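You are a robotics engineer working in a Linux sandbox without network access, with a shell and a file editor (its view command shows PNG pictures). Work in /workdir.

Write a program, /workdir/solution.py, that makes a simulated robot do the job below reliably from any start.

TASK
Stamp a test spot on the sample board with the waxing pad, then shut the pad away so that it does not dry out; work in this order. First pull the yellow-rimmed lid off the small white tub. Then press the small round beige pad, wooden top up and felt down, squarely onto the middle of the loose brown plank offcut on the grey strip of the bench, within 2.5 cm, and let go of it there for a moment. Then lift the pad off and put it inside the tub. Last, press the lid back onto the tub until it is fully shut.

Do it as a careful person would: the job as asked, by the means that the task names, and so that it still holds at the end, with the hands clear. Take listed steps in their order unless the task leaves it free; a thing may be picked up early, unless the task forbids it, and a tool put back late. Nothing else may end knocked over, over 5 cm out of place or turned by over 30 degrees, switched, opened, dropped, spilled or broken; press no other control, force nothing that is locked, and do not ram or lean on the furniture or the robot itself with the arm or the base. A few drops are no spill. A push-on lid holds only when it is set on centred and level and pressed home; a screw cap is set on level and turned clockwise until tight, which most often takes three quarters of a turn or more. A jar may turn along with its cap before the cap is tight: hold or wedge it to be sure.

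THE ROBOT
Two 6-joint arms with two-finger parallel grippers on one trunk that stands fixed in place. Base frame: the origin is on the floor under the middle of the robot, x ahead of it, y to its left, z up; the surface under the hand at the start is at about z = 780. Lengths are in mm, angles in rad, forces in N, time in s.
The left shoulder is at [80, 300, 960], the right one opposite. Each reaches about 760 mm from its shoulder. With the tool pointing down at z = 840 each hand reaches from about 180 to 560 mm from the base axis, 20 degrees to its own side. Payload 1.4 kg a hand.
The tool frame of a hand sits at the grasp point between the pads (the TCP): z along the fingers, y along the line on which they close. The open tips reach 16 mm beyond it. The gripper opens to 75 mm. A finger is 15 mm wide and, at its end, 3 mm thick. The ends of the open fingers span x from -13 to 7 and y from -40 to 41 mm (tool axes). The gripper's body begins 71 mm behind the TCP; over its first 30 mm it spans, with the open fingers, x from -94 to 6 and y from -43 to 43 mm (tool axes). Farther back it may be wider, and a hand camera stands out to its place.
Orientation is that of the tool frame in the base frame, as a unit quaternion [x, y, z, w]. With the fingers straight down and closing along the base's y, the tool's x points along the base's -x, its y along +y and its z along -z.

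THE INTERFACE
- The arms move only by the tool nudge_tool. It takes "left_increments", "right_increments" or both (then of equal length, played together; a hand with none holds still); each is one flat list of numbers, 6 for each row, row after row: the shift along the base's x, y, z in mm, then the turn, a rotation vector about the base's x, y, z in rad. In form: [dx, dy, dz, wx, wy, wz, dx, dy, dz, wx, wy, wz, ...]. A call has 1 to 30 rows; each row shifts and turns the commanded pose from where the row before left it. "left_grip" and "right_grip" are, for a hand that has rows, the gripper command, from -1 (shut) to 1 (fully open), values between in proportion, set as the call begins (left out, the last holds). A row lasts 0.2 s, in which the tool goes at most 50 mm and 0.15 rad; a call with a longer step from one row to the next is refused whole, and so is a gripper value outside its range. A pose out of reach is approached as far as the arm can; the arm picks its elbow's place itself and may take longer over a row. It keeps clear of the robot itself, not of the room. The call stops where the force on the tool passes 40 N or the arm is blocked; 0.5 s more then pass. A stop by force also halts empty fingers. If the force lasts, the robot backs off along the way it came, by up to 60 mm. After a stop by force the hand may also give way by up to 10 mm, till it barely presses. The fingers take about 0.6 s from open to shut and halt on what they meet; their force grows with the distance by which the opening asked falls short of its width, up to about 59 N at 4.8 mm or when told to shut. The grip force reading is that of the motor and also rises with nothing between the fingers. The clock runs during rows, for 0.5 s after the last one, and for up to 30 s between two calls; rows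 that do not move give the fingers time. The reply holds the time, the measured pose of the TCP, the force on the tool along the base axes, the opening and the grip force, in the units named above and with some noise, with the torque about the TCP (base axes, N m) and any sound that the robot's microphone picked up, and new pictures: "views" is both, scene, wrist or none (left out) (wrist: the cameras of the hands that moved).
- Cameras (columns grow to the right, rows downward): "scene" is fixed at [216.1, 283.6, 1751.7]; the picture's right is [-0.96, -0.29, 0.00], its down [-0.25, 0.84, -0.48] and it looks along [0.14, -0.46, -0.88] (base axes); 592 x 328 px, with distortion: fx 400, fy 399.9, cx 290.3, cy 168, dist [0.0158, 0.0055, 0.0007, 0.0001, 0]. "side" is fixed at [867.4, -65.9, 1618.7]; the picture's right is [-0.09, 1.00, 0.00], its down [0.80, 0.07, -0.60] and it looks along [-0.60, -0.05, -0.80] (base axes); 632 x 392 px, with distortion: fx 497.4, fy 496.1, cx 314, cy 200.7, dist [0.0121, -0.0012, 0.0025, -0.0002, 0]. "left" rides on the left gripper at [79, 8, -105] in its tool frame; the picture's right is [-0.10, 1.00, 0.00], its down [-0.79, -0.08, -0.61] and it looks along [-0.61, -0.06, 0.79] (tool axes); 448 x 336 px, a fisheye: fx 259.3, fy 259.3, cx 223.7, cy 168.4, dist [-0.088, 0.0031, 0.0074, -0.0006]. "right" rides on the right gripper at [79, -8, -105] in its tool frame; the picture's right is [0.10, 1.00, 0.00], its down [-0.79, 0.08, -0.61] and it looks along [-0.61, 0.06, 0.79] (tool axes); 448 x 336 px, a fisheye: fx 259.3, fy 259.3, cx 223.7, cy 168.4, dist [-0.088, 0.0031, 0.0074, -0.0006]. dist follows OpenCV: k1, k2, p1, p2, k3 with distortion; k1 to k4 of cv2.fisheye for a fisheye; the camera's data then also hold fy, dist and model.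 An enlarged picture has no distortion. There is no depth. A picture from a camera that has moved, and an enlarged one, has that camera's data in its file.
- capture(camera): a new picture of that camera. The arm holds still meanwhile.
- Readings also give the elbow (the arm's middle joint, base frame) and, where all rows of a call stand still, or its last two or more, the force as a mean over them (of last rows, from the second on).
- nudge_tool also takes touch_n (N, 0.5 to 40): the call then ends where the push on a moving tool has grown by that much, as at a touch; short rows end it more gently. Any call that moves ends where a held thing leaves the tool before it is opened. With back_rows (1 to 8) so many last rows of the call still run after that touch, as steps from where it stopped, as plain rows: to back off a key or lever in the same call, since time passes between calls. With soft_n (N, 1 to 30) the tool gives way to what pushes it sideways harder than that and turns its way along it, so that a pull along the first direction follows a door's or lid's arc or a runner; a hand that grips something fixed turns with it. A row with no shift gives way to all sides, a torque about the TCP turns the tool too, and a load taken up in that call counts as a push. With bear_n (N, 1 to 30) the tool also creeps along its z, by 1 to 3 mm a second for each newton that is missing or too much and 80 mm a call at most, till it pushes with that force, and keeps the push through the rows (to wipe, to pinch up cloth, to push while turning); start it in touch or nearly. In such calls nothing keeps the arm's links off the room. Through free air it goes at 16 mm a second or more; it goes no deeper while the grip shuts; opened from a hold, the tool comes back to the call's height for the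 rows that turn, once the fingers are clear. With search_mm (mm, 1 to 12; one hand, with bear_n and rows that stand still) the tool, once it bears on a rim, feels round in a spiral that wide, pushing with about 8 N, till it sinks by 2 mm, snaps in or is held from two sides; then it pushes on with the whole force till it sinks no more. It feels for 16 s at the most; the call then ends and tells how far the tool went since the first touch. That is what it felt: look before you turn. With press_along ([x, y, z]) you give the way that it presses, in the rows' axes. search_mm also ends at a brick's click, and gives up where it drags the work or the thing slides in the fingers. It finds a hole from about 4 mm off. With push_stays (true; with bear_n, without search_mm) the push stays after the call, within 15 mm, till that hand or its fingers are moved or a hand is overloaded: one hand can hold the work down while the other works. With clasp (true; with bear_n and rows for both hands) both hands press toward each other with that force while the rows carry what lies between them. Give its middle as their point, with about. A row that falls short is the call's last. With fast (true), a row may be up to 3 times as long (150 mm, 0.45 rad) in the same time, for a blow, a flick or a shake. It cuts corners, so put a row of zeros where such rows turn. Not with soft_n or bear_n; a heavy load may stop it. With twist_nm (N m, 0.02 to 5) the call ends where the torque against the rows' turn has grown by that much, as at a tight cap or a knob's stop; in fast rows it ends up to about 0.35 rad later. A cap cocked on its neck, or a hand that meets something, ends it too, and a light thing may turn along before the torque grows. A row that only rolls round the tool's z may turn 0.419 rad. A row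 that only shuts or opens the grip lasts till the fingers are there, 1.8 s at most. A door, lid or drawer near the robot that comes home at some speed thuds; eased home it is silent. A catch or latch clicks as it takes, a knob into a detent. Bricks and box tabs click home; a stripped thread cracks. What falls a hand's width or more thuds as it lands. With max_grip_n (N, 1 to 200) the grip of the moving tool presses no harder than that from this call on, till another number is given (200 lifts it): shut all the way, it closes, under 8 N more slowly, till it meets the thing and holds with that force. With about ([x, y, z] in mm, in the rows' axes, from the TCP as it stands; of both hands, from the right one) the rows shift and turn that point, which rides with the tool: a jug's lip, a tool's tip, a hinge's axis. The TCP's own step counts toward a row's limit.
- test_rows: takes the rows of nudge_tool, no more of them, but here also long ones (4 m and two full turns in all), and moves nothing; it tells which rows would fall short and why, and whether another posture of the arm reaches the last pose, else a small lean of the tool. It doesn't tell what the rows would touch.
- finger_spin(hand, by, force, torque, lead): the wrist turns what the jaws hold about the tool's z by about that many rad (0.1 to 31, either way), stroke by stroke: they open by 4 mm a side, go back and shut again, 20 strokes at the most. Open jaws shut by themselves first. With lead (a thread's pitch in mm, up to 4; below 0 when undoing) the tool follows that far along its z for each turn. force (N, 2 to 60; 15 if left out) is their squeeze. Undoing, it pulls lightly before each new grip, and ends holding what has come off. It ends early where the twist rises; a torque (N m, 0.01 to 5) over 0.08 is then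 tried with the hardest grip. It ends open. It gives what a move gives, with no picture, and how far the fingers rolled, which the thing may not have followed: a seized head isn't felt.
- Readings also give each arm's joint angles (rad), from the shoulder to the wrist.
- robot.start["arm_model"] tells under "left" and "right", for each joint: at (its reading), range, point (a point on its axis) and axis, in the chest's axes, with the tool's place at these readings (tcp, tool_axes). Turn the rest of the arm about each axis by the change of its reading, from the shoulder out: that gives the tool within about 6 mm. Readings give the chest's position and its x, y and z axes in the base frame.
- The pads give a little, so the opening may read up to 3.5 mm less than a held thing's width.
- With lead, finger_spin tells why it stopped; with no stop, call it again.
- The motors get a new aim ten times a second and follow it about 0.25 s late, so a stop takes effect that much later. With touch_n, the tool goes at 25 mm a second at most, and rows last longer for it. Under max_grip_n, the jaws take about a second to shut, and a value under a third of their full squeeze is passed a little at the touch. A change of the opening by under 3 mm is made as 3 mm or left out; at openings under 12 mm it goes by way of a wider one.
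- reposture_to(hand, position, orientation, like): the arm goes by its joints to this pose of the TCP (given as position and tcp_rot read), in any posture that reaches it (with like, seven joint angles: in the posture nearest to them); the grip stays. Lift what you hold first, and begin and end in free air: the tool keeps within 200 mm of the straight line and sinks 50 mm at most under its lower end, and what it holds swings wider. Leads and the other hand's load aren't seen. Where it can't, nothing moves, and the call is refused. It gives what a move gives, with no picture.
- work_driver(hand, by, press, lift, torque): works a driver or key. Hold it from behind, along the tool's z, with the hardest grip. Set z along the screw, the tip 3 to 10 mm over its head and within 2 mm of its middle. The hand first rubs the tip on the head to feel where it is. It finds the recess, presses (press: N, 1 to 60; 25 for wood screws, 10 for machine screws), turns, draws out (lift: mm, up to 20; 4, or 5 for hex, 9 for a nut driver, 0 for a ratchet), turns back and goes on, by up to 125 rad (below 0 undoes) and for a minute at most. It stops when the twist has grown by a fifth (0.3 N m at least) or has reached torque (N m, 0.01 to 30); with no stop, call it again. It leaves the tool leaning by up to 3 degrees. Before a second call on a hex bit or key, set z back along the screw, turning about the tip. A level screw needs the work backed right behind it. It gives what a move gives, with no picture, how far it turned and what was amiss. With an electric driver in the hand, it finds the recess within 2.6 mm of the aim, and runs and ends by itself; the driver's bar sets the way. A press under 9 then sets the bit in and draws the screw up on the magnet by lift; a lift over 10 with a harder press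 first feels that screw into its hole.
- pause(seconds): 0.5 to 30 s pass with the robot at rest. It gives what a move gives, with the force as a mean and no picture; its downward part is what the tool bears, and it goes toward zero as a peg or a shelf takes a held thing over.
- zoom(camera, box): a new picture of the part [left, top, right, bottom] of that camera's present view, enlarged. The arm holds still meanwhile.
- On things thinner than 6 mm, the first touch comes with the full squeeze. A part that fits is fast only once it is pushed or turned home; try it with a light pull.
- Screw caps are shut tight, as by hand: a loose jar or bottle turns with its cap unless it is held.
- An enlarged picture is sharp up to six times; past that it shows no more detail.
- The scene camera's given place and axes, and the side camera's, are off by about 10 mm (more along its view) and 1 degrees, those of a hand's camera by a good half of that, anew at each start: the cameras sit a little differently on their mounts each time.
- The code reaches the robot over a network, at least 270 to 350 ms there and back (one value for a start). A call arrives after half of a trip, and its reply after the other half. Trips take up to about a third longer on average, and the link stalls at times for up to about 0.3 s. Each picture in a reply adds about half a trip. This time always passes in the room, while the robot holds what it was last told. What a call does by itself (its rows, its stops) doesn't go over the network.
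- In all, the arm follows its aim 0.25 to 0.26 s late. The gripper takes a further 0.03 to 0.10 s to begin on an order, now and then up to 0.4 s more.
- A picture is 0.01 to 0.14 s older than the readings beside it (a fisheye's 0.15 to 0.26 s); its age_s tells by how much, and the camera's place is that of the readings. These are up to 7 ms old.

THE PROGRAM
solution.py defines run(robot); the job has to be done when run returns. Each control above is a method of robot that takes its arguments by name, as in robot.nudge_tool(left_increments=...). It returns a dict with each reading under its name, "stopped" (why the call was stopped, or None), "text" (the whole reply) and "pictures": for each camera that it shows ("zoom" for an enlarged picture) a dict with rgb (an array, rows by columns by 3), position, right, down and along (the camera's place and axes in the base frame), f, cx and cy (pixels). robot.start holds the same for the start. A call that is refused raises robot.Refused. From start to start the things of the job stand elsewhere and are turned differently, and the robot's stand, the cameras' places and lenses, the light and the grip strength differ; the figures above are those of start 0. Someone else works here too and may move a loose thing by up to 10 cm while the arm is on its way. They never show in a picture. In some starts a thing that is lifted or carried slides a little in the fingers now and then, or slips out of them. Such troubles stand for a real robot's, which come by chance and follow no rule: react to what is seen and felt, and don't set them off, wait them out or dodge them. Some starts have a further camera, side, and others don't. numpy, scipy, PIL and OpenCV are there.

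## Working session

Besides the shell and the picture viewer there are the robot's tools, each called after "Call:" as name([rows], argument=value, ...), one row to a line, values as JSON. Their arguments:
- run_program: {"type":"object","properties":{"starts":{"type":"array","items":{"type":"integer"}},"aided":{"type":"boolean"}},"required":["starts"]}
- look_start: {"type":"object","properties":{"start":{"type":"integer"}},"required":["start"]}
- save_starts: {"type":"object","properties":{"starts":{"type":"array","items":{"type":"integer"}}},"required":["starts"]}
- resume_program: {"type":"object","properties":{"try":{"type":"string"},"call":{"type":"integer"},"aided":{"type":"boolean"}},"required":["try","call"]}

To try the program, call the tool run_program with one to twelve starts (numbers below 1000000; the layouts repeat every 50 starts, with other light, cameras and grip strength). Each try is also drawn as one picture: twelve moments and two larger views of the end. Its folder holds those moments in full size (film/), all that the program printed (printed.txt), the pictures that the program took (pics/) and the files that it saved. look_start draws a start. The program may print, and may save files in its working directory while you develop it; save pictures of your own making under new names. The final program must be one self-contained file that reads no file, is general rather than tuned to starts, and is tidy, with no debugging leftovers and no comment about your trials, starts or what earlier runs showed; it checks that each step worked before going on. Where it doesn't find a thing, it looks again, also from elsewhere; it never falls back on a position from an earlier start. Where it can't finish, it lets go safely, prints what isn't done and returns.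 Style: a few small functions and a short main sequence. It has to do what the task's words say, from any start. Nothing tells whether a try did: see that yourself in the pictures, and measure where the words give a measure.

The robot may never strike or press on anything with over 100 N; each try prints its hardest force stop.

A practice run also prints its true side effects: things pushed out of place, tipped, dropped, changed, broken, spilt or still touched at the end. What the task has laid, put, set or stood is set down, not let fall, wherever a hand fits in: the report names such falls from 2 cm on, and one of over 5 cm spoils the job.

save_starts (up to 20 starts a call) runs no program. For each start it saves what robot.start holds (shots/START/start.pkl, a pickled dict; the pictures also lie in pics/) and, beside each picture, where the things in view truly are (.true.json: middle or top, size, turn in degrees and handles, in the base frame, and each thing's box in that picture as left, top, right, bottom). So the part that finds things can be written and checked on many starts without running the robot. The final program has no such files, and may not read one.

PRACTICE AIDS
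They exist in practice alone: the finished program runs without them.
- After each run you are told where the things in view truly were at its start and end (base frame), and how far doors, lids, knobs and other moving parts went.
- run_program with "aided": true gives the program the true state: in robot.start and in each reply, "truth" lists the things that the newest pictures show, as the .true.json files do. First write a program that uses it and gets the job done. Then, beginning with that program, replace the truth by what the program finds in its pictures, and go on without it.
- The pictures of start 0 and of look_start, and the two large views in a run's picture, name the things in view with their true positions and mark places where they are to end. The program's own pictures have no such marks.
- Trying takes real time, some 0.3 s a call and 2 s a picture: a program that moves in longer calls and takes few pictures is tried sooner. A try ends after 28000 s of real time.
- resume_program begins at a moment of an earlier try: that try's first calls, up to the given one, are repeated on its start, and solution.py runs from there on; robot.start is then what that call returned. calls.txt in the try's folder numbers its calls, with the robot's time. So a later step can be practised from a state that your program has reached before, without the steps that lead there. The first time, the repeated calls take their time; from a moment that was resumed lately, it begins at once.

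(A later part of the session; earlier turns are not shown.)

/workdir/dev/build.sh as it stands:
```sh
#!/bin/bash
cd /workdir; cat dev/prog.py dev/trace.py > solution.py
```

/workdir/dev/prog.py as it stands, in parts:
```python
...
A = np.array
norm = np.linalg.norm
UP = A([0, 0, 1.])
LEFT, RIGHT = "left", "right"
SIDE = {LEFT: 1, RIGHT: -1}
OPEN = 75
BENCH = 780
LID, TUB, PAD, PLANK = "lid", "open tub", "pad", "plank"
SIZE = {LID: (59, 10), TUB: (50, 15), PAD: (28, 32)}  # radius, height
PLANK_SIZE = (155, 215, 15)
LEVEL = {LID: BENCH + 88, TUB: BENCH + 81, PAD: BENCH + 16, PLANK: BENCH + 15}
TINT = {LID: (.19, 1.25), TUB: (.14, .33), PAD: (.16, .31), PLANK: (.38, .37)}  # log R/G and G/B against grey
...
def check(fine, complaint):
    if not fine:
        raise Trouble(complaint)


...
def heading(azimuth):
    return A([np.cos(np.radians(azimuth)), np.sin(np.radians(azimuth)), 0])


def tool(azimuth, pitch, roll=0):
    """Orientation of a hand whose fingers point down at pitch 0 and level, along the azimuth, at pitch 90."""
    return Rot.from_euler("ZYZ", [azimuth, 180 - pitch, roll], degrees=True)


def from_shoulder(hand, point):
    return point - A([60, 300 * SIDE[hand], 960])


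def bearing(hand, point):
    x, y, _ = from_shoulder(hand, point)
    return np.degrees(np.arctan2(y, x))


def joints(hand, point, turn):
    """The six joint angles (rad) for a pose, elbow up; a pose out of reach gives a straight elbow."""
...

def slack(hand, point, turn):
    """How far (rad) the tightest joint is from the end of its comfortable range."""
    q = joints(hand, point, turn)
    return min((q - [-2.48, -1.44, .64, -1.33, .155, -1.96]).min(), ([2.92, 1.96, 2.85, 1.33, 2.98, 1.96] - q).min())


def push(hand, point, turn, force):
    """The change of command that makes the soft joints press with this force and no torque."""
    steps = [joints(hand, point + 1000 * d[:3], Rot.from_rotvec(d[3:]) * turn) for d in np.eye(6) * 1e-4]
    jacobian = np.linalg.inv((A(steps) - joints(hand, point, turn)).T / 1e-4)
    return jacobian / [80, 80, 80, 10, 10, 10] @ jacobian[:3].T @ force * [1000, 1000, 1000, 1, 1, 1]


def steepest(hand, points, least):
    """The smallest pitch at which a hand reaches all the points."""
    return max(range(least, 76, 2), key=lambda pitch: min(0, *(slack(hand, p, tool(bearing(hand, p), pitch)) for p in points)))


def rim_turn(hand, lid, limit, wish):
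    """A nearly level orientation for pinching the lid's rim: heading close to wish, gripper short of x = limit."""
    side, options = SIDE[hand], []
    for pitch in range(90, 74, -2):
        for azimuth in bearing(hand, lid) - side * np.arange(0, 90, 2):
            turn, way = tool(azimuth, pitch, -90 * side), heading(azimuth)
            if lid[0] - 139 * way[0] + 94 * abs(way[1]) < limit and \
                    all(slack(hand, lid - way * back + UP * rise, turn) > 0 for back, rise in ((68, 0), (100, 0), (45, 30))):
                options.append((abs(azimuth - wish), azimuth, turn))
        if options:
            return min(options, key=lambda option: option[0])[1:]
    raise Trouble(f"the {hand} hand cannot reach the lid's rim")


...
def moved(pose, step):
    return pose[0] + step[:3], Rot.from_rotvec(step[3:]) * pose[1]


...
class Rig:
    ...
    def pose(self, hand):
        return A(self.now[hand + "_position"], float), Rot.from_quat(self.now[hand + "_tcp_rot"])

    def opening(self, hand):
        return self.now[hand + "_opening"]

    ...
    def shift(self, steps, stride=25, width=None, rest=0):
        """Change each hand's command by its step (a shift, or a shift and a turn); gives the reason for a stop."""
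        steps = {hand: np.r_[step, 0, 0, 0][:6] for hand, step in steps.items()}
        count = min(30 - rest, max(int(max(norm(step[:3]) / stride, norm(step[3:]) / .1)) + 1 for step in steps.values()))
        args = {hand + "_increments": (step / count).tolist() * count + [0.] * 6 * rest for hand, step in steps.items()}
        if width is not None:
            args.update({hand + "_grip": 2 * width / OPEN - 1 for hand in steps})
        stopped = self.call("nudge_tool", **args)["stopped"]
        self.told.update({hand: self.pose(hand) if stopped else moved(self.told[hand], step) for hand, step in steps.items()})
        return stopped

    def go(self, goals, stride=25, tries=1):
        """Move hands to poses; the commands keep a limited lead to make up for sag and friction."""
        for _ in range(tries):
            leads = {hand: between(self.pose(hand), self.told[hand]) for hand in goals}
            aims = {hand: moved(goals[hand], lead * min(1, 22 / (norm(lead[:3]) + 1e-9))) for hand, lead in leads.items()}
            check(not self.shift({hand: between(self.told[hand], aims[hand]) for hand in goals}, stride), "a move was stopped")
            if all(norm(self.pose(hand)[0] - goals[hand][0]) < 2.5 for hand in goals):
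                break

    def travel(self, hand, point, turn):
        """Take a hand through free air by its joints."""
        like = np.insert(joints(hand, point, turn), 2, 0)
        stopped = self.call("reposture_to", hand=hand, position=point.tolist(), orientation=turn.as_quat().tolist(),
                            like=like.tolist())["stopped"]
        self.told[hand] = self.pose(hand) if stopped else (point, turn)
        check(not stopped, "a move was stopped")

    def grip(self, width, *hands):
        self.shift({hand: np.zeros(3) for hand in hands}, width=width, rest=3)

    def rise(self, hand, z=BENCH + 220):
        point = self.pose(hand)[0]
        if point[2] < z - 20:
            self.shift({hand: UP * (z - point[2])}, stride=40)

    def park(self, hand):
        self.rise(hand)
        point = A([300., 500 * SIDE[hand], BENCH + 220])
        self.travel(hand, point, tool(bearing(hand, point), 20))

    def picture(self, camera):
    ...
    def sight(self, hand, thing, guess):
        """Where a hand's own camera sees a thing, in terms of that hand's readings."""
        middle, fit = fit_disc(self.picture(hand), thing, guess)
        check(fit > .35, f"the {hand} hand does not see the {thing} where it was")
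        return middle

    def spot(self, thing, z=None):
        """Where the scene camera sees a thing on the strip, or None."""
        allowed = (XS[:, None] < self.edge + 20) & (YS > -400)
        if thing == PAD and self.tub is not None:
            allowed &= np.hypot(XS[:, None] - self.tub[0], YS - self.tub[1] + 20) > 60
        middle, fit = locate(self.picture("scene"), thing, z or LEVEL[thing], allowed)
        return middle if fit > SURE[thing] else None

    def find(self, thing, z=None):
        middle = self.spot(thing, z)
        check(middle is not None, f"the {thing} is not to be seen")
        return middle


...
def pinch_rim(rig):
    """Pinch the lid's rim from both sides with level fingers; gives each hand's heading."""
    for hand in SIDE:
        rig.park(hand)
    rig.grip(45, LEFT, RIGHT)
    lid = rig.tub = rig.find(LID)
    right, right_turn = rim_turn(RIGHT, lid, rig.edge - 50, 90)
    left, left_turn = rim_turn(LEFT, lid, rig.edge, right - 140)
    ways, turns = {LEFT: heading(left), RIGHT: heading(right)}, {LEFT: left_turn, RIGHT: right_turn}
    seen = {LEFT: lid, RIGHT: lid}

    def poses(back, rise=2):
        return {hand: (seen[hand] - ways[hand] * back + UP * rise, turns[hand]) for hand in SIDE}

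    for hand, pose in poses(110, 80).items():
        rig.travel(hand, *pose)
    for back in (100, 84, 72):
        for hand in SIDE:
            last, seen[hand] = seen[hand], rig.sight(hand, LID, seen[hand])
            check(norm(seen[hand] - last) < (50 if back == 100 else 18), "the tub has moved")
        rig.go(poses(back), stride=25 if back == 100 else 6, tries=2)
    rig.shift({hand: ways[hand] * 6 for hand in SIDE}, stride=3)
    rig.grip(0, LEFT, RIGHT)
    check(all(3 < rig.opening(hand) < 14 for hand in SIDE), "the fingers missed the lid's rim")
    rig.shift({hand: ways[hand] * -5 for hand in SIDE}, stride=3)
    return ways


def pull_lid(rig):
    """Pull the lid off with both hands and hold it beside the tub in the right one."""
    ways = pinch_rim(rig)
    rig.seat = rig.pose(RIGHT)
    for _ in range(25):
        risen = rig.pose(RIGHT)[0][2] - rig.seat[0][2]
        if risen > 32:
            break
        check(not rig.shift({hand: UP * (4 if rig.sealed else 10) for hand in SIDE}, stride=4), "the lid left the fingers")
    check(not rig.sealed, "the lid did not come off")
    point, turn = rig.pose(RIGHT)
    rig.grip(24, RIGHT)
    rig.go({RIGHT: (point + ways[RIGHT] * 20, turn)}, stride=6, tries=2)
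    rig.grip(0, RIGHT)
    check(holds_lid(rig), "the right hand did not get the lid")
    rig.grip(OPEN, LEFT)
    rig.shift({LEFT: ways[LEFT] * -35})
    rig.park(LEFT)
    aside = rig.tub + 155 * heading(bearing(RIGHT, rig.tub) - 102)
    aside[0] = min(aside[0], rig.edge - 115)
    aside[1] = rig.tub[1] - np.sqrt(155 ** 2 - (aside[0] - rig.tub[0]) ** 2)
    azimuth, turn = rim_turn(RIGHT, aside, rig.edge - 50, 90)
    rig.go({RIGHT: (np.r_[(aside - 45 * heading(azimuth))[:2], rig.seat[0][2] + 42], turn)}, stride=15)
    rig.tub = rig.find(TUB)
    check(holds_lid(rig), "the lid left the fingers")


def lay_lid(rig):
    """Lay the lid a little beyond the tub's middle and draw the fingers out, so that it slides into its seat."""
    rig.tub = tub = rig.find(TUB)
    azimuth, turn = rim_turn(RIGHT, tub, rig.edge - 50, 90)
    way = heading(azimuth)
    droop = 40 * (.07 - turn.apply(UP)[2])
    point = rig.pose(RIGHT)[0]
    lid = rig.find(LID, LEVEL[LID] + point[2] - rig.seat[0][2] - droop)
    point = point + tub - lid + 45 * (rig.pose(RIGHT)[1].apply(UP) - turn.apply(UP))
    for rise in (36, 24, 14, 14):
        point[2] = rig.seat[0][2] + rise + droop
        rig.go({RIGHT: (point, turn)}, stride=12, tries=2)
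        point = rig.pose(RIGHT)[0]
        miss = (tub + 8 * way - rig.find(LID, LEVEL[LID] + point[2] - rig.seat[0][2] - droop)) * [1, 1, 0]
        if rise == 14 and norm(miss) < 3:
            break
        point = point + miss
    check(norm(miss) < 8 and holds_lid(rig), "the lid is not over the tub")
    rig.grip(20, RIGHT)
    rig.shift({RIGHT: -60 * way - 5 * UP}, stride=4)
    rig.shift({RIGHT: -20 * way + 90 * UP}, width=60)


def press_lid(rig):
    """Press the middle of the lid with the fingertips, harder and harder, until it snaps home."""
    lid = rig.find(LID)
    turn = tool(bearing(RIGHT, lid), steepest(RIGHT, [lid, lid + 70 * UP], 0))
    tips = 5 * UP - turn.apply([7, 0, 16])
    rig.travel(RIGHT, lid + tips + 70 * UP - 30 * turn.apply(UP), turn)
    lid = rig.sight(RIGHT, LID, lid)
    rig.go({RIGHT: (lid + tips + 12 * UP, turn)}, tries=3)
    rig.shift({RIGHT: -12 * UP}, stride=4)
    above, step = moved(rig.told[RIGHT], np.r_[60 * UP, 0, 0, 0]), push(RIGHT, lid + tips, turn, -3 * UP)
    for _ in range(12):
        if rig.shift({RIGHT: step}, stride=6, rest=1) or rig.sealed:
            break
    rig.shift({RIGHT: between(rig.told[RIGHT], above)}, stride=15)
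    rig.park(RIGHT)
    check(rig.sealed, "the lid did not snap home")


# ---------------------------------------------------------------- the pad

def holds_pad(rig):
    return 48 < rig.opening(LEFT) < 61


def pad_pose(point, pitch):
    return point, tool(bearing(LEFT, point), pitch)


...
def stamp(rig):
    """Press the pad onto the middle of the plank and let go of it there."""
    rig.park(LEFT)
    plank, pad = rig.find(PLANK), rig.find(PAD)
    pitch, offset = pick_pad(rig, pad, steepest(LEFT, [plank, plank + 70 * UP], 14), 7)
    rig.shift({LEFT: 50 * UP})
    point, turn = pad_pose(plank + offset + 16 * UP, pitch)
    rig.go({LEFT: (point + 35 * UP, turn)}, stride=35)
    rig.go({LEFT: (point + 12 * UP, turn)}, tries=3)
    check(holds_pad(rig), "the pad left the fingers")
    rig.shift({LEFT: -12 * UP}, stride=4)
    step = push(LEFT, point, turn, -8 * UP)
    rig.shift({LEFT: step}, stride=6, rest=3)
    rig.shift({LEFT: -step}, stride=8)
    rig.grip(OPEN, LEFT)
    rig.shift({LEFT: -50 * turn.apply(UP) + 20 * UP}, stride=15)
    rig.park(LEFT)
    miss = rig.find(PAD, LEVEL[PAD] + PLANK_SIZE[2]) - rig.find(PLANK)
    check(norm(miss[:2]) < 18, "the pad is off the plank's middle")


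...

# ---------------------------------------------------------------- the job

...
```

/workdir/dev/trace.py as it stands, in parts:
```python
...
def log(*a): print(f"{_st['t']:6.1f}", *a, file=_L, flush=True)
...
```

View /workdir/viz/m.png

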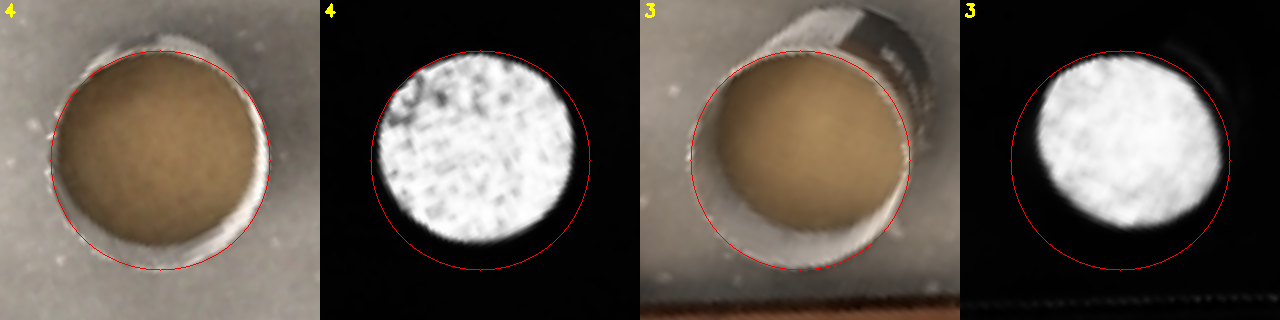

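```bash
cd /workdir && python3 - <<'E'
s=open('dev/prog.py').read()
def rep(a,b,n=1):
    global s
    assert s.count(a)>=1,a
    s=s.replace(a,b)
rep("TUB: (50, 15)","TUB: (46, 40)"); rep("TUB: BENCH + 81","TUB: BENCH + 69")
rep('''def slack(hand, point, turn):
    """How far (rad) the tightest joint is from the end of its comfortable range."""
    q = joints(hand, point, turn)
    return min((q - [-2.48, -1.44, .64, -1.33, .155, -1.96]).min()''','''def slack(hand, point, turn, elbow=.64):
    """How far (rad) the tightest joint is from the end of its comfortable range."""
    q = joints(hand, point, turn)
    return min((q - [-2.48, -1.44, elbow, -1.33, .155, -1.96]).min()''')
rep('''def steepest(hand, points, least):
    """The smallest pitch at which a hand reaches all the points."""
    return max(range(least, 76, 2), key=lambda pitch: min(0, *(slack(hand, p, tool(bearing(hand, p), pitch)) for p in points)))
''','''def facing(hand, point, pitch):
    """The pose at a point with the fingers pointing away from the shoulder."""
    return point, tool(bearing(hand, point), pitch)


def steepest(hand, points, least=0, most=50, elbow=1.):
    """The smallest pitch at which a hand reaches all the points with a bent elbow, or else the best one."""
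    pitches = range(least, most + 1, 2)
    return max(pitches, key=lambda pitch: (min(0, *(slack(hand, *facing(hand, p, pitch), elbow) for p in points)), -pitch))
''')
rep("def rim_turn(hand, lid, limit, wish):","def rim_turn(hand, lid, limit, wish, most=90):")
rep("for pitch in range(90, 74, -2):","for pitch in range(most, 70, -2):")
rep('''        count = min(30 - rest, max(int(max(norm(step[:3]) / stride, norm(step[3:]) / .1)) + 1 for step in steps.values()))
        args = {hand + "_increments": (step / count).tolist() * count + [0.] * 6 * rest for hand, step in steps.items()}
''','''        count = max(int(max(norm(step[:3]) / stride, norm(step[3:]) / .09)) + 1 for step in steps.values())
        shares = np.r_[-np.diff(np.cos(np.linspace(0, np.pi, min(count, 30 - rest) + 1))) / 2, [0] * rest]
        args = {hand + "_increments": np.outer(shares, step).ravel().tolist() for hand, step in steps.items()}
''')
rep("for hand in goals}, stride), \"a move","for hand in goals}, stride, rest=2), \"a move")
rep("width=width, rest=3)","width=width, rest=1)")
rep("stride=40","stride=30"); rep("stride=35","stride=22")
rep('''        point = A([300., 500 * SIDE[hand], BENCH + 220])
        self.travel(hand, point, tool(bearing(hand, point), 20))
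''','''        self.travel(hand, *facing(hand, A([300., 500 * SIDE[hand], BENCH + 220]), 20))
''')
rep("for back in (100, 84, 72):","for back in (102, 88, 77):"); rep("50 if back == 100","50 if back == 102"); rep("25 if back == 100","25 if back == 102")
rep('''    rig.grip(0, LEFT, RIGHT)
    check(all(3 < rig.opening(hand) < 14 for hand in SIDE), "the fingers missed the lid's rim")
    rig.shift({hand: ways[hand] * -5 for hand in SIDE}, stride=3)
''','''    rig.grip(18, LEFT, RIGHT)
    rig.shift({hand: ways[hand] * -3 for hand in SIDE})
    rig.grip(0, LEFT, RIGHT)
    check(all(3 < rig.opening(hand) < 14 for hand in SIDE), "the fingers missed the lid's rim")
    rig.shift({hand: ways[hand] * -3 for hand in SIDE})
''')
rep('''    point, turn = rig.pose(RIGHT)
    rig.grip(24, RIGHT)
    rig.go({RIGHT: (point + ways[RIGHT] * 20, turn)}, stride=6, tries=2)
''','''    point = rig.pose(RIGHT)[0] - rig.pose(LEFT)[0] + 16 * ways[RIGHT]
    rig.grip(24, RIGHT)
    rig.go({RIGHT: (rig.pose(LEFT)[0] + point, rig.seat[1])}, stride=6, tries=3)
''')
rep("rig.seat[0][2] + 42], turn)}, stride=15)","rig.seat[0][2] + 42], turn)}, stride=15, tries=2)")
rep("azimuth, turn = rim_turn(RIGHT, tub, rig.edge - 50, 90)","azimuth, turn = rim_turn(RIGHT, tub, rig.edge - 50, 90, 80)")
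rep("rig.grip(20, RIGHT)","rig.grip(24, RIGHT)")
rep('''    turn = tool(bearing(RIGHT, lid), steepest(RIGHT, [lid, lid + 70 * UP], 0))
    tips = 5 * UP - turn.apply([7, 0, 16])
    rig.travel(RIGHT, lid + tips + 70 * UP - 30 * turn.apply(UP), turn)
    lid = rig.sight(RIGHT, LID, lid)
''','''    _, turn = facing(RIGHT, lid, steepest(RIGHT, [lid, lid + 100 * UP]))
    tips = 5 * UP - turn.apply([7, 0, 16])
    rig.travel(RIGHT, lid + 55 * UP - 45 * turn.apply(UP), turn)
    rig.go({RIGHT: (lid + 25 * UP - 45 * turn.apply(UP), turn)})
    lid = rig.sight(RIGHT, LID, lid)
''')
a=s.index("def pad_pose"); b=s.index("# ---------------------------------------------------------------- the job")
s=s[:a]+'''def sag(point):
    """By how much the left hand's readings lie beyond its true place."""
    return 13 * heading(bearing(LEFT, point))


def pick_pad(rig, pad, least, rise):
    """Grip the pad across its side; gives the pitch and the offset from the scene camera's places to the hand's."""
    pitch = steepest(LEFT, [pad + sag(pad), pad + sag(pad) + 60 * UP], least)
    seen, turn = facing(LEFT, pad + sag(pad), pitch)
    axis = turn.apply(UP)
    rig.grip(OPEN, LEFT)
    rig.travel(LEFT, seen - 70 * axis + 80 * UP, turn)
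    for back in (90, 55, 22):
        rig.go({LEFT: (seen + rise * UP - back * axis, turn)})
        last, seen = seen, rig.sight(LEFT, PAD, seen)
        check(norm(seen - last) < (55 if back == 90 else 18), "the pad has moved")
    rig.go({LEFT: (seen + rise * UP, turn)}, stride=8, tries=3)
    rig.grip(0, LEFT)
    check(holds_pad(rig), "the fingers missed the pad")
    return pitch, rig.pose(LEFT)[0] - pad - sag(pad)


def stamp(rig):
    """Press the pad onto the middle of the plank and let go of it there."""
    rig.park(LEFT)
    plank, pad = rig.find(PLANK), rig.find(PAD)
    plank = plank + sag(plank) + 16 * UP
    pitch, offset = pick_pad(rig, pad, steepest(LEFT, [plank, plank + 60 * UP], 14), 7)
    rig.shift({LEFT: 50 * UP})
    point, turn = facing(LEFT, plank + offset, pitch)
    rig.go({LEFT: (point + 30 * UP, turn)}, stride=22)
    rig.go({LEFT: (point + 10 * UP, turn)}, stride=10, tries=2)
    check(holds_pad(rig), "the pad left the fingers")
    rig.go({LEFT: (point - 5 * UP, turn)}, stride=5, tries=2)
    step = push(LEFT, point, turn, -6 * UP)
    rig.shift({LEFT: step}, stride=6, rest=3)
    rig.shift({LEFT: -.8 * step}, stride=8)
    rig.grip(OPEN, LEFT)
    rig.shift({LEFT: -45 * turn.apply(UP) + 30 * UP}, stride=15)
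    rig.park(LEFT)
    miss = rig.find(PAD, LEVEL[PAD] + PLANK_SIZE[2]) - rig.find(PLANK)
    check(norm(miss[:2]) < 18, "the pad is off the plank's middle")


def stow_pad(rig):
    """Lower the pad into the tub as far as the fingers go, and let go."""
    rig.tub = tub = rig.find(TUB)
    pad = rig.find(PAD, LEVEL[PAD] + PLANK_SIZE[2])
    way = heading(bearing(LEFT, tub))
    tub = tub + sag(tub) + way * np.interp(from_shoulder(LEFT, tub) @ way, [600, 750], [5, -15]) + 12 * UP
    _, offset = pick_pad(rig, pad, steepest(LEFT, [tub, tub + 50 * UP], 22, 50, .7), 9)
    rig.shift({LEFT: 110 * UP})
    pitch = steepest(LEFT, [tub + offset, tub + offset + 50 * UP], 22, 80, .7)
    point, turn = facing(LEFT, tub + offset, pitch)
    rig.go({LEFT: (point + 60 * UP - 25 * way, turn)}, stride=22)
    rig.go({LEFT: (point + 38 * UP, turn)}, stride=8, tries=2)
    check(holds_pad(rig), "the pad left the fingers")
    rig.go({LEFT: (point + 8 * UP, turn)}, stride=6)
    rig.shift({LEFT: UP * (.55 * pitch - 65)}, stride=5, rest=1)
    rig.grip(65, LEFT)
    rig.shift({LEFT: 80 * UP - 25 * way}, stride=12)
    rig.park(LEFT)
    rig.tub = rig.find(TUB)
    check(rig.spot(PAD) is None, "the pad is not in the tub")


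'''+s[b:]
open('dev/prog.py','w').write(s)
E
dev/build.sh; cat > dev/sum.sh <<'E'
#!/bin/bash
# compact view of a run: sum.sh run pattern
grep -E "$2" runs/$1/log.txt | sed 's/ pl([0-9 ]*)//; s/hand out of reach, approached as far as the arm can//; s/ nud / /; s/fit_disc//; s/locate//' | cut -c8-${3:-175}
E
chmod +x dev/sum.sh
```

```text
(no output)
```

Call:
run_program(starts=[2,3,4,5], aided=true)

```text
start 2: the program ran to its end; ended at 280 s after 188 calls; force stops 0; side effects: none; picture: runs/024_start2/film.png
truly, at the start (base frame, mm): wood filler tub middle [573.0, -143.0, 825.0], turned -166.0 degrees; felt wax pad middle [429.0, 5.0, 796.0], turned 76.0 degrees; plank offcut middle [522.0, 198.0, 787.0], turned 109.0 degrees; floor wax tin middle [520.0, 480.0, 794.0], turned 90.0 degrees; lid middle [573.0, -143.0, 868.0], turned -166.0 degrees; moisture meter middle [545.0, -600.0, 791.0], turned 180.0 degrees; rubber mallet middle [790.0, 170.0, 827.0], turned 98.0 degrees; spray bottle middle [800.0, 470.0, 933.0], turned -100.0 degrees; tape measure middle [765.0, -50.0, 831.0], turned 120.0 degrees
truly, at the end (base frame, mm): wood filler tub middle [593.0, -110.0, 825.0], turned -175.0 degrees; felt wax pad middle [600.0, -125.0, 800.0], turned 64.0 degrees; plank offcut middle [522.0, 199.0, 787.0], turned 109.0 degrees; lid middle [575.0, -89.0, 872.0], turned -134.0 degrees; tape measure middle [765.0, -50.0, 831.0], turned 120.0 degrees; tapping block middle [870.0, -188.0, 813.0], turned 38.0 degrees; rubber mallet middle [790.0, 170.0, 827.0], turned 98.0 degrees; sponge middle [925.0, 50.0, 814.0]; moisture meter middle [545.0, -600.0, 791.0], turned 180.0 degrees
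truly, parts that move: spray bottle trigger turns from 0 (shut) to 20 (open) degrees: -0 at the start, -0 to -0 on the way, -0 at the end
shut_tub: the lid did not snap home
shut_tub: the fingers missed the lid's rim
shut_tub: the fingers missed the lid's rim
Not done: shut_tub

start 3: the program ran to its end; ended at 201 s after 135 calls; force stops 0; side effects: none; picture: runs/024_start3/film.png
truly, at the start (base frame, mm): wood filler tub middle [585.0, -181.0, 825.0], turned -162.0 degrees; felt wax pad middle [552.0, -36.0, 796.0], turned 99.0 degrees; plank offcut middle [602.0, 159.0, 787.0], turned 19.0 degrees; lid middle [585.0, -181.0, 868.0], turned -162.0 degrees; floor wax tin middle [520.0, 480.0, 794.0], turned 90.0 degrees; moisture meter middle [545.0, -600.0, 791.0], turned 180.0 degrees; rubber mallet middle [790.0, 170.0, 827.0], turned 98.0 degrees; spray bottle middle [800.0, 470.0, 933.0], turned -100.0 degrees; tape measure middle [765.0, -50.0, 831.0], turned 120.0 degrees
truly, at the end (base frame, mm): wood filler tub middle [590.0, -188.0, 825.0], turned -159.0 degrees; felt wax pad middle [591.0, -196.0, 800.0], turned 117.0 degrees; plank offcut middle [603.0, 159.0, 787.0], turned 19.0 degrees; floor wax tin middle [520.0, 480.0, 794.0], turned 90.0 degrees; moisture meter middle [545.0, -600.0, 791.0], turned 180.0 degrees
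stamp: the pad has moved
Done.

start 4: the program ran to its end; ended at 174 s after 119 calls; force stops 0; side effects: none; picture: runs/024_start4/film.png
truly, at the start (base frame, mm): wood filler tub middle [462.0, -101.0, 825.0], turned 102.0 degrees; felt wax pad middle [381.0, 68.0, 796.0], turned 7.0 degrees; plank offcut middle [551.0, 175.0, 787.0], turned -3.0 degrees; lid middle [462.0, -101.0, 868.0], turned 102.0 degrees; floor wax tin middle [470.0, 480.0, 794.0], turned 90.0 degrees; moisture meter middle [495.0, -600.0, 791.0], turned 180.0 degrees; rubber mallet middle [740.0, 170.0, 827.0], turned 98.0 degrees; spray bottle middle [750.0, 470.0, 933.0], turned -100.0 degrees; tape measure middle [715.0, -50.0, 831.0], turned 120.0 degrees; spray bottle trigger middle [756.0, 506.0, 1023.0], turned to -0.0 degrees (shut 0.0, open 20.0); tapping block middle [820.0, -188.0, 813.0], turned 38.0 degrees
truly, at the end (base frame, mm): wood filler tub middle [467.0, -104.0, 825.0], turned 105.0 degrees; felt wax pad middle [467.0, -103.0, 800.0], turned 1.0 degrees; plank offcut middle [552.0, 175.0, 787.0], turned -3.0 degrees; floor wax tin middle [470.0, 480.0, 794.0], turned 90.0 degrees; moisture meter middle [495.0, -600.0, 791.0], turned 180.0 degrees
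truly, parts that move: spray bottle trigger turns from 0 (shut) to 20 (open) degrees: -0 at the start, -0 to -0 on the way, -0 at the end
Done.

start 5: the program ran to its end; ended at 180 s after 125 calls; force stops 0; side effects: none; picture: runs/024_start5/film.png
truly, at the start (base frame, mm): wood filler tub middle [435.0, 6.0, 825.0], turned -68.0 degrees; felt wax pad middle [390.0, 201.0, 796.0], turned -155.0 degrees; plank offcut middle [545.0, 250.0, 787.0], turned 168.0 degrees; floor wax tin middle [470.0, 530.0, 794.0], turned 90.0 degrees; moisture meter middle [495.0, -550.0, 791.0], turned 180.0 degrees; lid middle [435.0, 6.0, 868.0], turned -68.0 degrees; rubber mallet middle [740.0, 220.0, 827.0], turned 98.0 degrees; spray bottle middle [750.0, 520.0, 933.0], turned -100.0 degrees; tape measure middle [715.0, 0.0, 831.0], turned 120.0 degrees
truly, at the end (base frame, mm): wood filler tub middle [435.0, 1.0, 825.0], turned -69.0 degrees; felt wax pad middle [434.0, 4.0, 800.0], turned -177.0 degrees; plank offcut middle [545.0, 250.0, 787.0], turned 168.0 degrees; floor wax tin middle [470.0, 530.0, 794.0], turned 90.0 degrees; moisture meter middle [495.0, -550.0, 791.0], turned 180.0 degrees
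truly, parts that move: spray bottle trigger turns from 0 (shut) to 20 (open) degrees: -0 at the start, -0 to -0 on the way, -0 at the end
Done.
```

```bash
cd /workdir && dev/sum.sh 024_start2 'lay_lid|press_lid' | sed 's/ pad(.*//' | head -26; echo; dev/sum.sh 024_start3 'pick_pad|TROUBLE|recover' | sed 's/| tub.*pad(/pad(/'| head -14; for i in 3 4 5; do echo; dev/sum.sh 024_start$i 'lay_lid' | sed 's/ pad(.*//' | tail -6;  done
```

```text
   see lay_lid:388  open tub (584 -132 849) fit 0.81  err (9 14 24)
   see lay_lid:393  lid (618 -259 904) fit 0.35  err (16 14 -10)
99 lay_lid:397 r(558 -200 926) F(-7 4 2) o8 | tub(575 -146 825)0 lid(-7 -4 44)13
100 lay_lid:397 r(557 -199 922) F(-0 0 2) o8 | tub(575 -146 825)0 lid(-8 -4 40)13
   see lay_lid:399  lid (578 -133 906) fit 0.44  err (11 17 -2)
102 lay_lid:397 r(563 -190 905) F(-2 1 1) o8 | tub(575 -146 825)0 lid(-2 6 23)13
103 lay_lid:397 r(563 -190 906) F(-5 2 1) o8 | tub(575 -146 825)0 lid(-3 6 24)13
   see lay_lid:399  lid (583 -125 890) fit 0.44  err (11 15 -2)
105 lay_lid:397 r(567 -190 900) F(1 -1 2) o8 | tub(575 -146 825)0 lid(2 6 17)13
   see lay_lid:399  lid (587 -126 884) fit 0.45  err (10 14 -1)
107 lay_lid:404 r(567 -190 899) F(-3 1 1) o24 | tub(575 -146 825)0 lid(2 5 11)13
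108 lay_lid:405 r(554 -246 891) F(-6 5 1) o24 | tub(575 -146 825)0 lid(0 3 4)4
109 lay_lid:406 r(547 -258 945) F(10 -6 -2) o60 | tub(575 -146 825)0 lid(0 3 4)4
   see press_lid:411  lid (587 -127 868) fit 0.51  err (12 16 -4)
111 press_lid:414 rep r(563 -136 960) F(-1 -0 -0) o60 | tub(575 -146 825)0 lid(-11 29 3)9
112 press_lid:415 r(560 -135 932) F(2 1 2) o60 | tub(575 -146 825)0 lid(-11 29 3)9
   see press_lid:416  lid (571 -113 868) fit 0.66 step (-16 14 -0) err (7 4 -3)
114 press_lid:417 r(566 -117 904) F(-1 -1 1) o60 | tub(575 -146 825)0 lid(-11 29 3)9
115 press_lid:417 r(567 -115 899) F(-1 0 0) o60 | tub(575 -146 825)0 lid(-11 29 3)9
116 press_lid:417 r(567 -115 900) F(-1 -0 -0) o60 | tub(575 -146 825)0 lid(-11 29 3)9
117 press_lid:418 r(570 -113 897) F(2 1 3) o60 | tub(575 -146 825)0 lid(-9 31 5)2
118 press_lid:421 r(572 -112 895) F(-1 -1 5) o60 | tub(575 -146 825)0 lid(-7 31 5)2
119 press_lid:421 r(571 -113 894) F(-4 -2 7) o60 | tub(575 -146 825)0 lid(-7 32 5)2
120 press_lid:421 r(572 -113 893) F(-4 -0 11) o60 | tub(575 -146 825)0 lid(-7 32 5)2
121 press_lid:421 r(572 -113 891) F(-5 -3 14) o60 | tub(575 -146 825)0 lid(-6 32 5)3
122 press_lid:421 r(573 -113 890) F(-6 -2 19) o60 | tub(575 -146 825)0 lid(-5 32 4)3

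50 pick_pad:444 l(302 501 999) F(2 1 0) o75 pad(552 -36 796)0
51 pick_pad:445 rep l(525 -27 932) F(-6 5 -1) o75 pad(552 -36 796)0
52 pick_pad:447 l(519 -17 872) F(-1 -0 1) o75 pad(563 -89 796)0
   see pick_pad:448  pad (582 -118 801) fit 0.71 step (15 -66 5) err (19 -29 5)
TROUBLE pick_pad:449 the pad has moved
54 recover:514 l(519 -16 872) F(-1 -1 2) o75 pad(563 -89 796)0
55 recover:515 l(500 -3 885) F(4 -3 -2) o75 pad(563 -89 796)0
56 recover:516 l(497 0 993) F(-2 1 -3) o75 pad(563 -89 796)0
60 pick_pad:444 l(302 501 998) F(3 2 2) o75 pad(563 -89 796)0
61 pick_pad:445 rep l(534 -74 926) F(-6 4 1) o75 pad(563 -89 796)0
62 pick_pad:447 l(529 -64 864) F(1 -1 2) o75 pad(563 -89 796)0
   see pick_pad:448  pad (579 -115 805) fit 0.76 step (-0 -8 9) err (16 -26 9)
64 pick_pad:447 l(547 -86 846) F(-4 4 -1) o75 pad(563 -89 796)0
   see pick_pad:448  pad (576 -116 806) fit 0.70 step (-3 -1 1) err (13 -27 10)

   see lay_lid:399  lid (597 -189 893) fit 0.56  err (7 -6 -1)
115 lay_lid:397 r(585 -224 885) F(0 -2 1) o8 | tub(590 -188 825)0 lid(0 5 14)11
   see lay_lid:399  lid (597 -189 881) fit 0.55  err (7 -6 -1)
117 lay_lid:404 r(585 -224 885) F(-1 -1 2) o24 | tub(590 -188 825)0 lid(0 4 8)10
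118 lay_lid:405 r(564 -277 876) F(-5 4 1) o24 | tub(590 -188 825)0 lid(0 0 1)0
119 lay_lid:406 r(557 -296 963) F(-4 4 1) o60 | tub(590 -188 825)0 lid(0 0 1)0

100 lay_lid:397 r(480 -141 890) F(0 0 1) o8 | tub(467 -103 825)0 lid(1 8 14)13
101 lay_lid:397 r(480 -141 885) F(-0 1 3) o8 | tub(467 -103 825)0 lid(1 8 10)13
   see lay_lid:399  lid (481 -93 883) fit 0.57  err (13 2 5)
103 lay_lid:404 r(478 -141 883) F(-4 2 1) o24 | tub(467 -103 825)0 lid(0 8 6)7
104 lay_lid:405 r(475 -198 876) F(-4 4 1) o24 | tub(467 -104 825)0 lid(0 0 1)0
105 lay_lid:406 r(473 -213 945) F(0 -0 -1) o60 | tub(467 -104 825)0 lid(0 0 1)0

105 lay_lid:397 r(431 -33 901) F(-2 -0 1) o8 | tub(435 1 825)0 lid(1 9 18)13
106 lay_lid:397 r(430 -33 900) F(-1 -0 2) o8 | tub(435 1 825)0 lid(0 9 17)13
   see lay_lid:399  lid (455 6 883) fit 0.62  err (20 -4 -2)
108 lay_lid:404 r(430 -33 900) F(-0 -1 0) o24 | tub(435 1 825)0 lid(0 8 10)12
109 lay_lid:405 r(426 -93 888) F(-2 2 -0) o24 | tub(435 1 825)0 lid(0 1 1)0
110 lay_lid:406 r(425 -113 973) F(1 1 -2) o60 | tub(435 1 825)0 lid(0 1 1)0
```

```bash
cd /workdir && grep -n "rig.grip(18" dev/prog.py; for i in 2 4 5; do dev/sum.sh 024_start$i 'pinch_rim:3(4[6-9]|5)|pull_lid' | sed 's/ pad(.*) *[0-9]* *!!/ !!/; s/ pad(.*//' | awk '/pinch_rim/||/pull_lid:36[0-9]/' | sed -n '15,30p' | grep -v see | cut -c1-150; echo; done
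```

```text
351:    rig.grip(18, LEFT, RIGHT)
23 pinch_rim:352 l(552 -90 869) F(0 2 1) o18 r(548 -209 875) F(0 -2 -2) o18 | tub(574 -145 825)0 lid(0 0 0)0
24 pinch_rim:353 l(553 -90 873) F(3 0 -0) o8 r(548 -209 874) F(-1 0 0) o8 | tub(575 -146 826)2 lid(0 1 1)2
25 pinch_rim:355 l(552 -89 872) F(-1 2 2) o8 r(547 -209 874) F(2 -1 -0) o8 | tub(575 -146 826)2 lid(0 1 0)2
26 pull_lid:367 l(551 -90 873) F(7 -1 -2) o8 r(547 -210 874) F(5 -1 -3) o8 | tub(575 -146 826)2 lid(-1 1 0)2
27 pull_lid:367 l(551 -90 874) F(6 -2 -2) o8 r(547 -210 874) F(8 -1 -8) o8 | tub(574 -146 826)1 lid(0 1 0)1
28 pull_lid:367 l(551 -89 874) F(6 -2 -3) o8 r(547 -209 874) F(5 -1 -5) o8 | tub(574 -146 826)1 lid(0 1 0)1
29 pull_lid:367 l(551 -90 877) F(5 -2 -4) o8 r(546 -210 877) F(3 -1 -7) o8 | tub(574 -146 825)0 lid(0 0 4)1 !! ['heard: pop']
30 pull_lid:367 l(553 -90 896) F(4 -2 -2) o8 r(549 -210 897) F(2 -2 -3) o8 | tub(574 -146 825)0 lid(2 0 25)2
31 pull_lid:367 l(553 -90 906) F(5 -2 -3) o8 r(549 -210 906) F(2 0 -4) o8 | tub(574 -146 825)0 lid(2 0 34)2
140 pinch_rim:349 l(542 -29 864) F(-4 1 3) o45 r(546 -202 896) F(-6 2 11) o44 | tub(575 -146 825)0 lid(-6 33 3)9
141 pinch_rim:349 l(541 -34 863) F(-2 2 2) o45 r(546 -202 895) F(0 2 12) o44 | tub(575 -146 825)0 lid(-6 33 3)9
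144 pinch_rim:349 l(547 -51 874) F(-4 2 2) o45 r(546 -199 895) F(-6 -2 14) o44 | tub(575 -146 825)0 lid(-6 33 3)9

23 pinch_rim:353 l(459 -36 871) F(-2 3 0) o8 r(465 -165 860) F(-0 -2 1) o8 | tub(465 -101 825)0 lid(0 0 2)0 !! ['heard: pop']
24 pinch_rim:355 l(459 -36 871) F(1 1 0) o8 r(465 -165 860) F(1 1 -1) o8 | tub(465 -101 825)0 lid(0 0 1)0
25 pull_lid:367 l(458 -36 874) F(2 -0 -8) o8 r(464 -165 864) F(2 -1 -2) o8 | tub(465 -101 825)0 lid(-1 0 5)1
26 pull_lid:367 l(459 -36 887) F(4 0 -5) o8 r(465 -165 876) F(4 1 -3) o8 | tub(465 -101 825)0 lid(0 0 17)0
27 pull_lid:367 l(459 -36 897) F(4 -0 -5) o8 r(465 -165 886) F(3 -1 -2) o8 | tub(465 -101 825)0 lid(0 -1 27)0
28 pull_lid:367 l(459 -36 907) F(3 1 -6) o8 r(466 -165 897) F(4 -0 -3) o8 | tub(465 -101 825)0 lid(0 -1 37)0

23 pinch_rim:352 l(418 70 872) F(-2 4 -1) o18 r(426 -58 872) F(-0 -3 -2) o18 | tub(437 3 825)0 lid(0 0 0)0
24 pinch_rim:353 l(419 70 874) F(-0 4 0) o9 r(428 -58 876) F(1 -3 0) o8 | tub(439 3 825)1 lid(0 0 1)1
25 pinch_rim:355 l(419 71 874) F(1 2 1) o8 r(427 -59 876) F(2 -1 -0) o8 | tub(439 3 825)1 lid(0 0 1)1
26 pull_lid:367 l(419 71 874) F(2 0 -4) o8 r(427 -59 876) F(4 -0 -2) o8 | tub(438 3 825)1 lid(1 0 1)1
27 pull_lid:367 l(419 71 875) F(2 -0 -5) o8 r(426 -59 876) F(2 0 -3) o8 | tub(438 2 825)1 lid(0 1 1)1
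28 pull_lid:367 l(418 70 877) F(1 0 -4) o8 r(426 -60 879) F(2 -1 -7) o8 | tub(437 2 826)2 lid(1 1 2)2 !! ['heard: pop']
29 pull_lid:367 l(416 70 880) F(3 2 -9) o8 r(424 -60 882) F(1 -0 -11) o8 | tub(434 2 826)2 lid(2 0 4)4
30 pull_lid:367 l(419 70 904) F(1 1 -3) o8 r(428 -60 906) F(1 -1 -1) o8 | tub(434 3 825)0 lid(6 -1 31)2
31 pull_lid:367 l(421 70 914) F(1 0 -3) o8 r(429 -60 916) F(2 -0 -4) o8 | tub(434 3 825)0 lid(7 -1 40)1
```

```bash
cd /workdir && python3 - <<'E'
s=open('dev/prog.py').read()
def rep(a,b,n=1):
    global s
    assert s.count(a)>=1,a
    s=s.replace(a,b)
rep('''    def park(self, hand):
        self.rise(hand)
        self.travel(hand, *facing(hand, A([300., 500 * SIDE[hand], BENCH + 220]), 20))
''','''    def hover(self, hand, point):
        """Go high over a point, well clear of everything on the strip."""
        point = A([*point[:2], HIGH], float)
        self.rise(hand)
        self.travel(hand, *facing(hand, point, steepest(hand, [point], 20, 80)))

    def park(self, hand):
        self.hover(hand, (300, 500 * SIDE[hand]))
''')
rep('''    def rise(self, hand, z=BENCH + 220):
        point = self.pose(hand)[0]
        if point[2] < z - 20:
            self.shift({hand: UP * (z - point[2])}, stride=30)
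''','''    def rise(self, hand):
        short = HIGH - self.pose(hand)[0][2]
        if short > 20:
            self.shift({hand: UP * short}, stride=30)
''')
rep("BENCH = 780\n","BENCH = 780\nHIGH = BENCH + 230\n")
rep("rig.travel(LEFT, seen - 70 * axis + 80 * UP, turn)","rig.hover(LEFT, seen - 90 * axis)")
rep('''    rig.grip(24, RIGHT)
    rig.shift({RIGHT: -60 * way - 5 * UP}, stride=4)
    rig.shift({RIGHT: -20 * way + 90 * UP}, width=60)
''','''    rig.shift({RIGHT: -7 * UP}, stride=4)
    rig.shift({RIGHT: -12 * way}, stride=3)
    rig.grip(24, RIGHT)
    rig.shift({RIGHT: -55 * way}, stride=4)
    rig.shift({RIGHT: -20 * way + 60 * UP})
''')
rep("for rise in (36, 24, 14, 14):","for rise in (36, 22, 15, 15):"); rep("if rise == 14 and","if rise == 15 and")
a=s.index('    lid = rig.find(LID)\n    _, turn = facing'); b=s.index('    for _ in range(12):')
s=s[:a]+'''    rig.park(RIGHT)
    rig.grip(60, RIGHT)
    lid = rig.find(LID)
    miss = (rig.tub - lid) * [1, 1, 0]
    _, turn = facing(RIGHT, lid, steepest(RIGHT, [lid, lid + 70 * UP]))
    tips, view = 5 * UP - turn.apply([7, 0, 16]), lid + 25 * UP - 50 * turn.apply(UP)
    rig.hover(RIGHT, view)
    rig.go({RIGHT: (view, turn)})
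    lid = rig.sight(RIGHT, LID, lid)
    rig.go({RIGHT: (lid + tips + 15 * UP, turn)}, stride=12, tries=3)
    above, step = moved(rig.told[RIGHT], np.r_[45 * UP, 0, 0, 0]), push(RIGHT, lid + tips, turn, -3 * UP)
    rig.go({RIGHT: (lid + tips, turn)}, stride=4)
'''+s[b:]
rep('''    rig.park(RIGHT)
    check(rig.sealed''','''    rig.park(RIGHT)
    check(rig.sealed''')
open('dev/prog.py','w').write(s)
E
dev/build.sh; cat > dev/rep.py <<'E'
import sys,glob,re
# one line per run: troubles, slips, moves
for d in sorted(glob.glob('runs/'+sys.argv[1]),key=lambda d:(d.split('_')[0],int(d.split('start')[1]))):
    L=open(d+'/log.txt').read().split('\n'); o=[]
    for l in L:
        if 'TROUBLE' in l: o.append(l.split('TROUBLE ')[1])
        m=re.search(r'(\d+) (\S+) .*!! (.*)',l)
        if m:
            t=m[3]
            if 'heard' in t and not re.fullmatch(r"\['heard: (pop|snap)'\]",t): o.append(f'{m[2]} {t[:60]}')
            if 'stopped' in t: o.append(f'{m[2]} {t[:100]}')
    lay=[re.search(r'lid\([^)]*\)\d+',l)[0] for l in L if re.search(r'\d lay_lid:\d+ nud',l) and 'lid(' in l][-5:-1]
    st=[l for l in L if re.search(r'\d stamp:\d+ nud',l) and 'pad(' in l]
    if st:
        p=[float(x) for x in re.search(r'pad\((\S+) (\S+) (\S+)\)',st[-1]).groups()]; q=[float(x) for x in re.search(r'pl\((\S+) (\S+)\)',st[-1]).groups()]
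    pr=[re.search(r'F\([^)]*\)',l)[0] for l in L if 'heard: snap' in l]
    print(d[5:],L[-2][:6],'stamp',(round(p[0]-q[0]),round(p[1]-q[1])) if st else None,' '.join(lay),pr,o)
E
```

```text
(no output)
```

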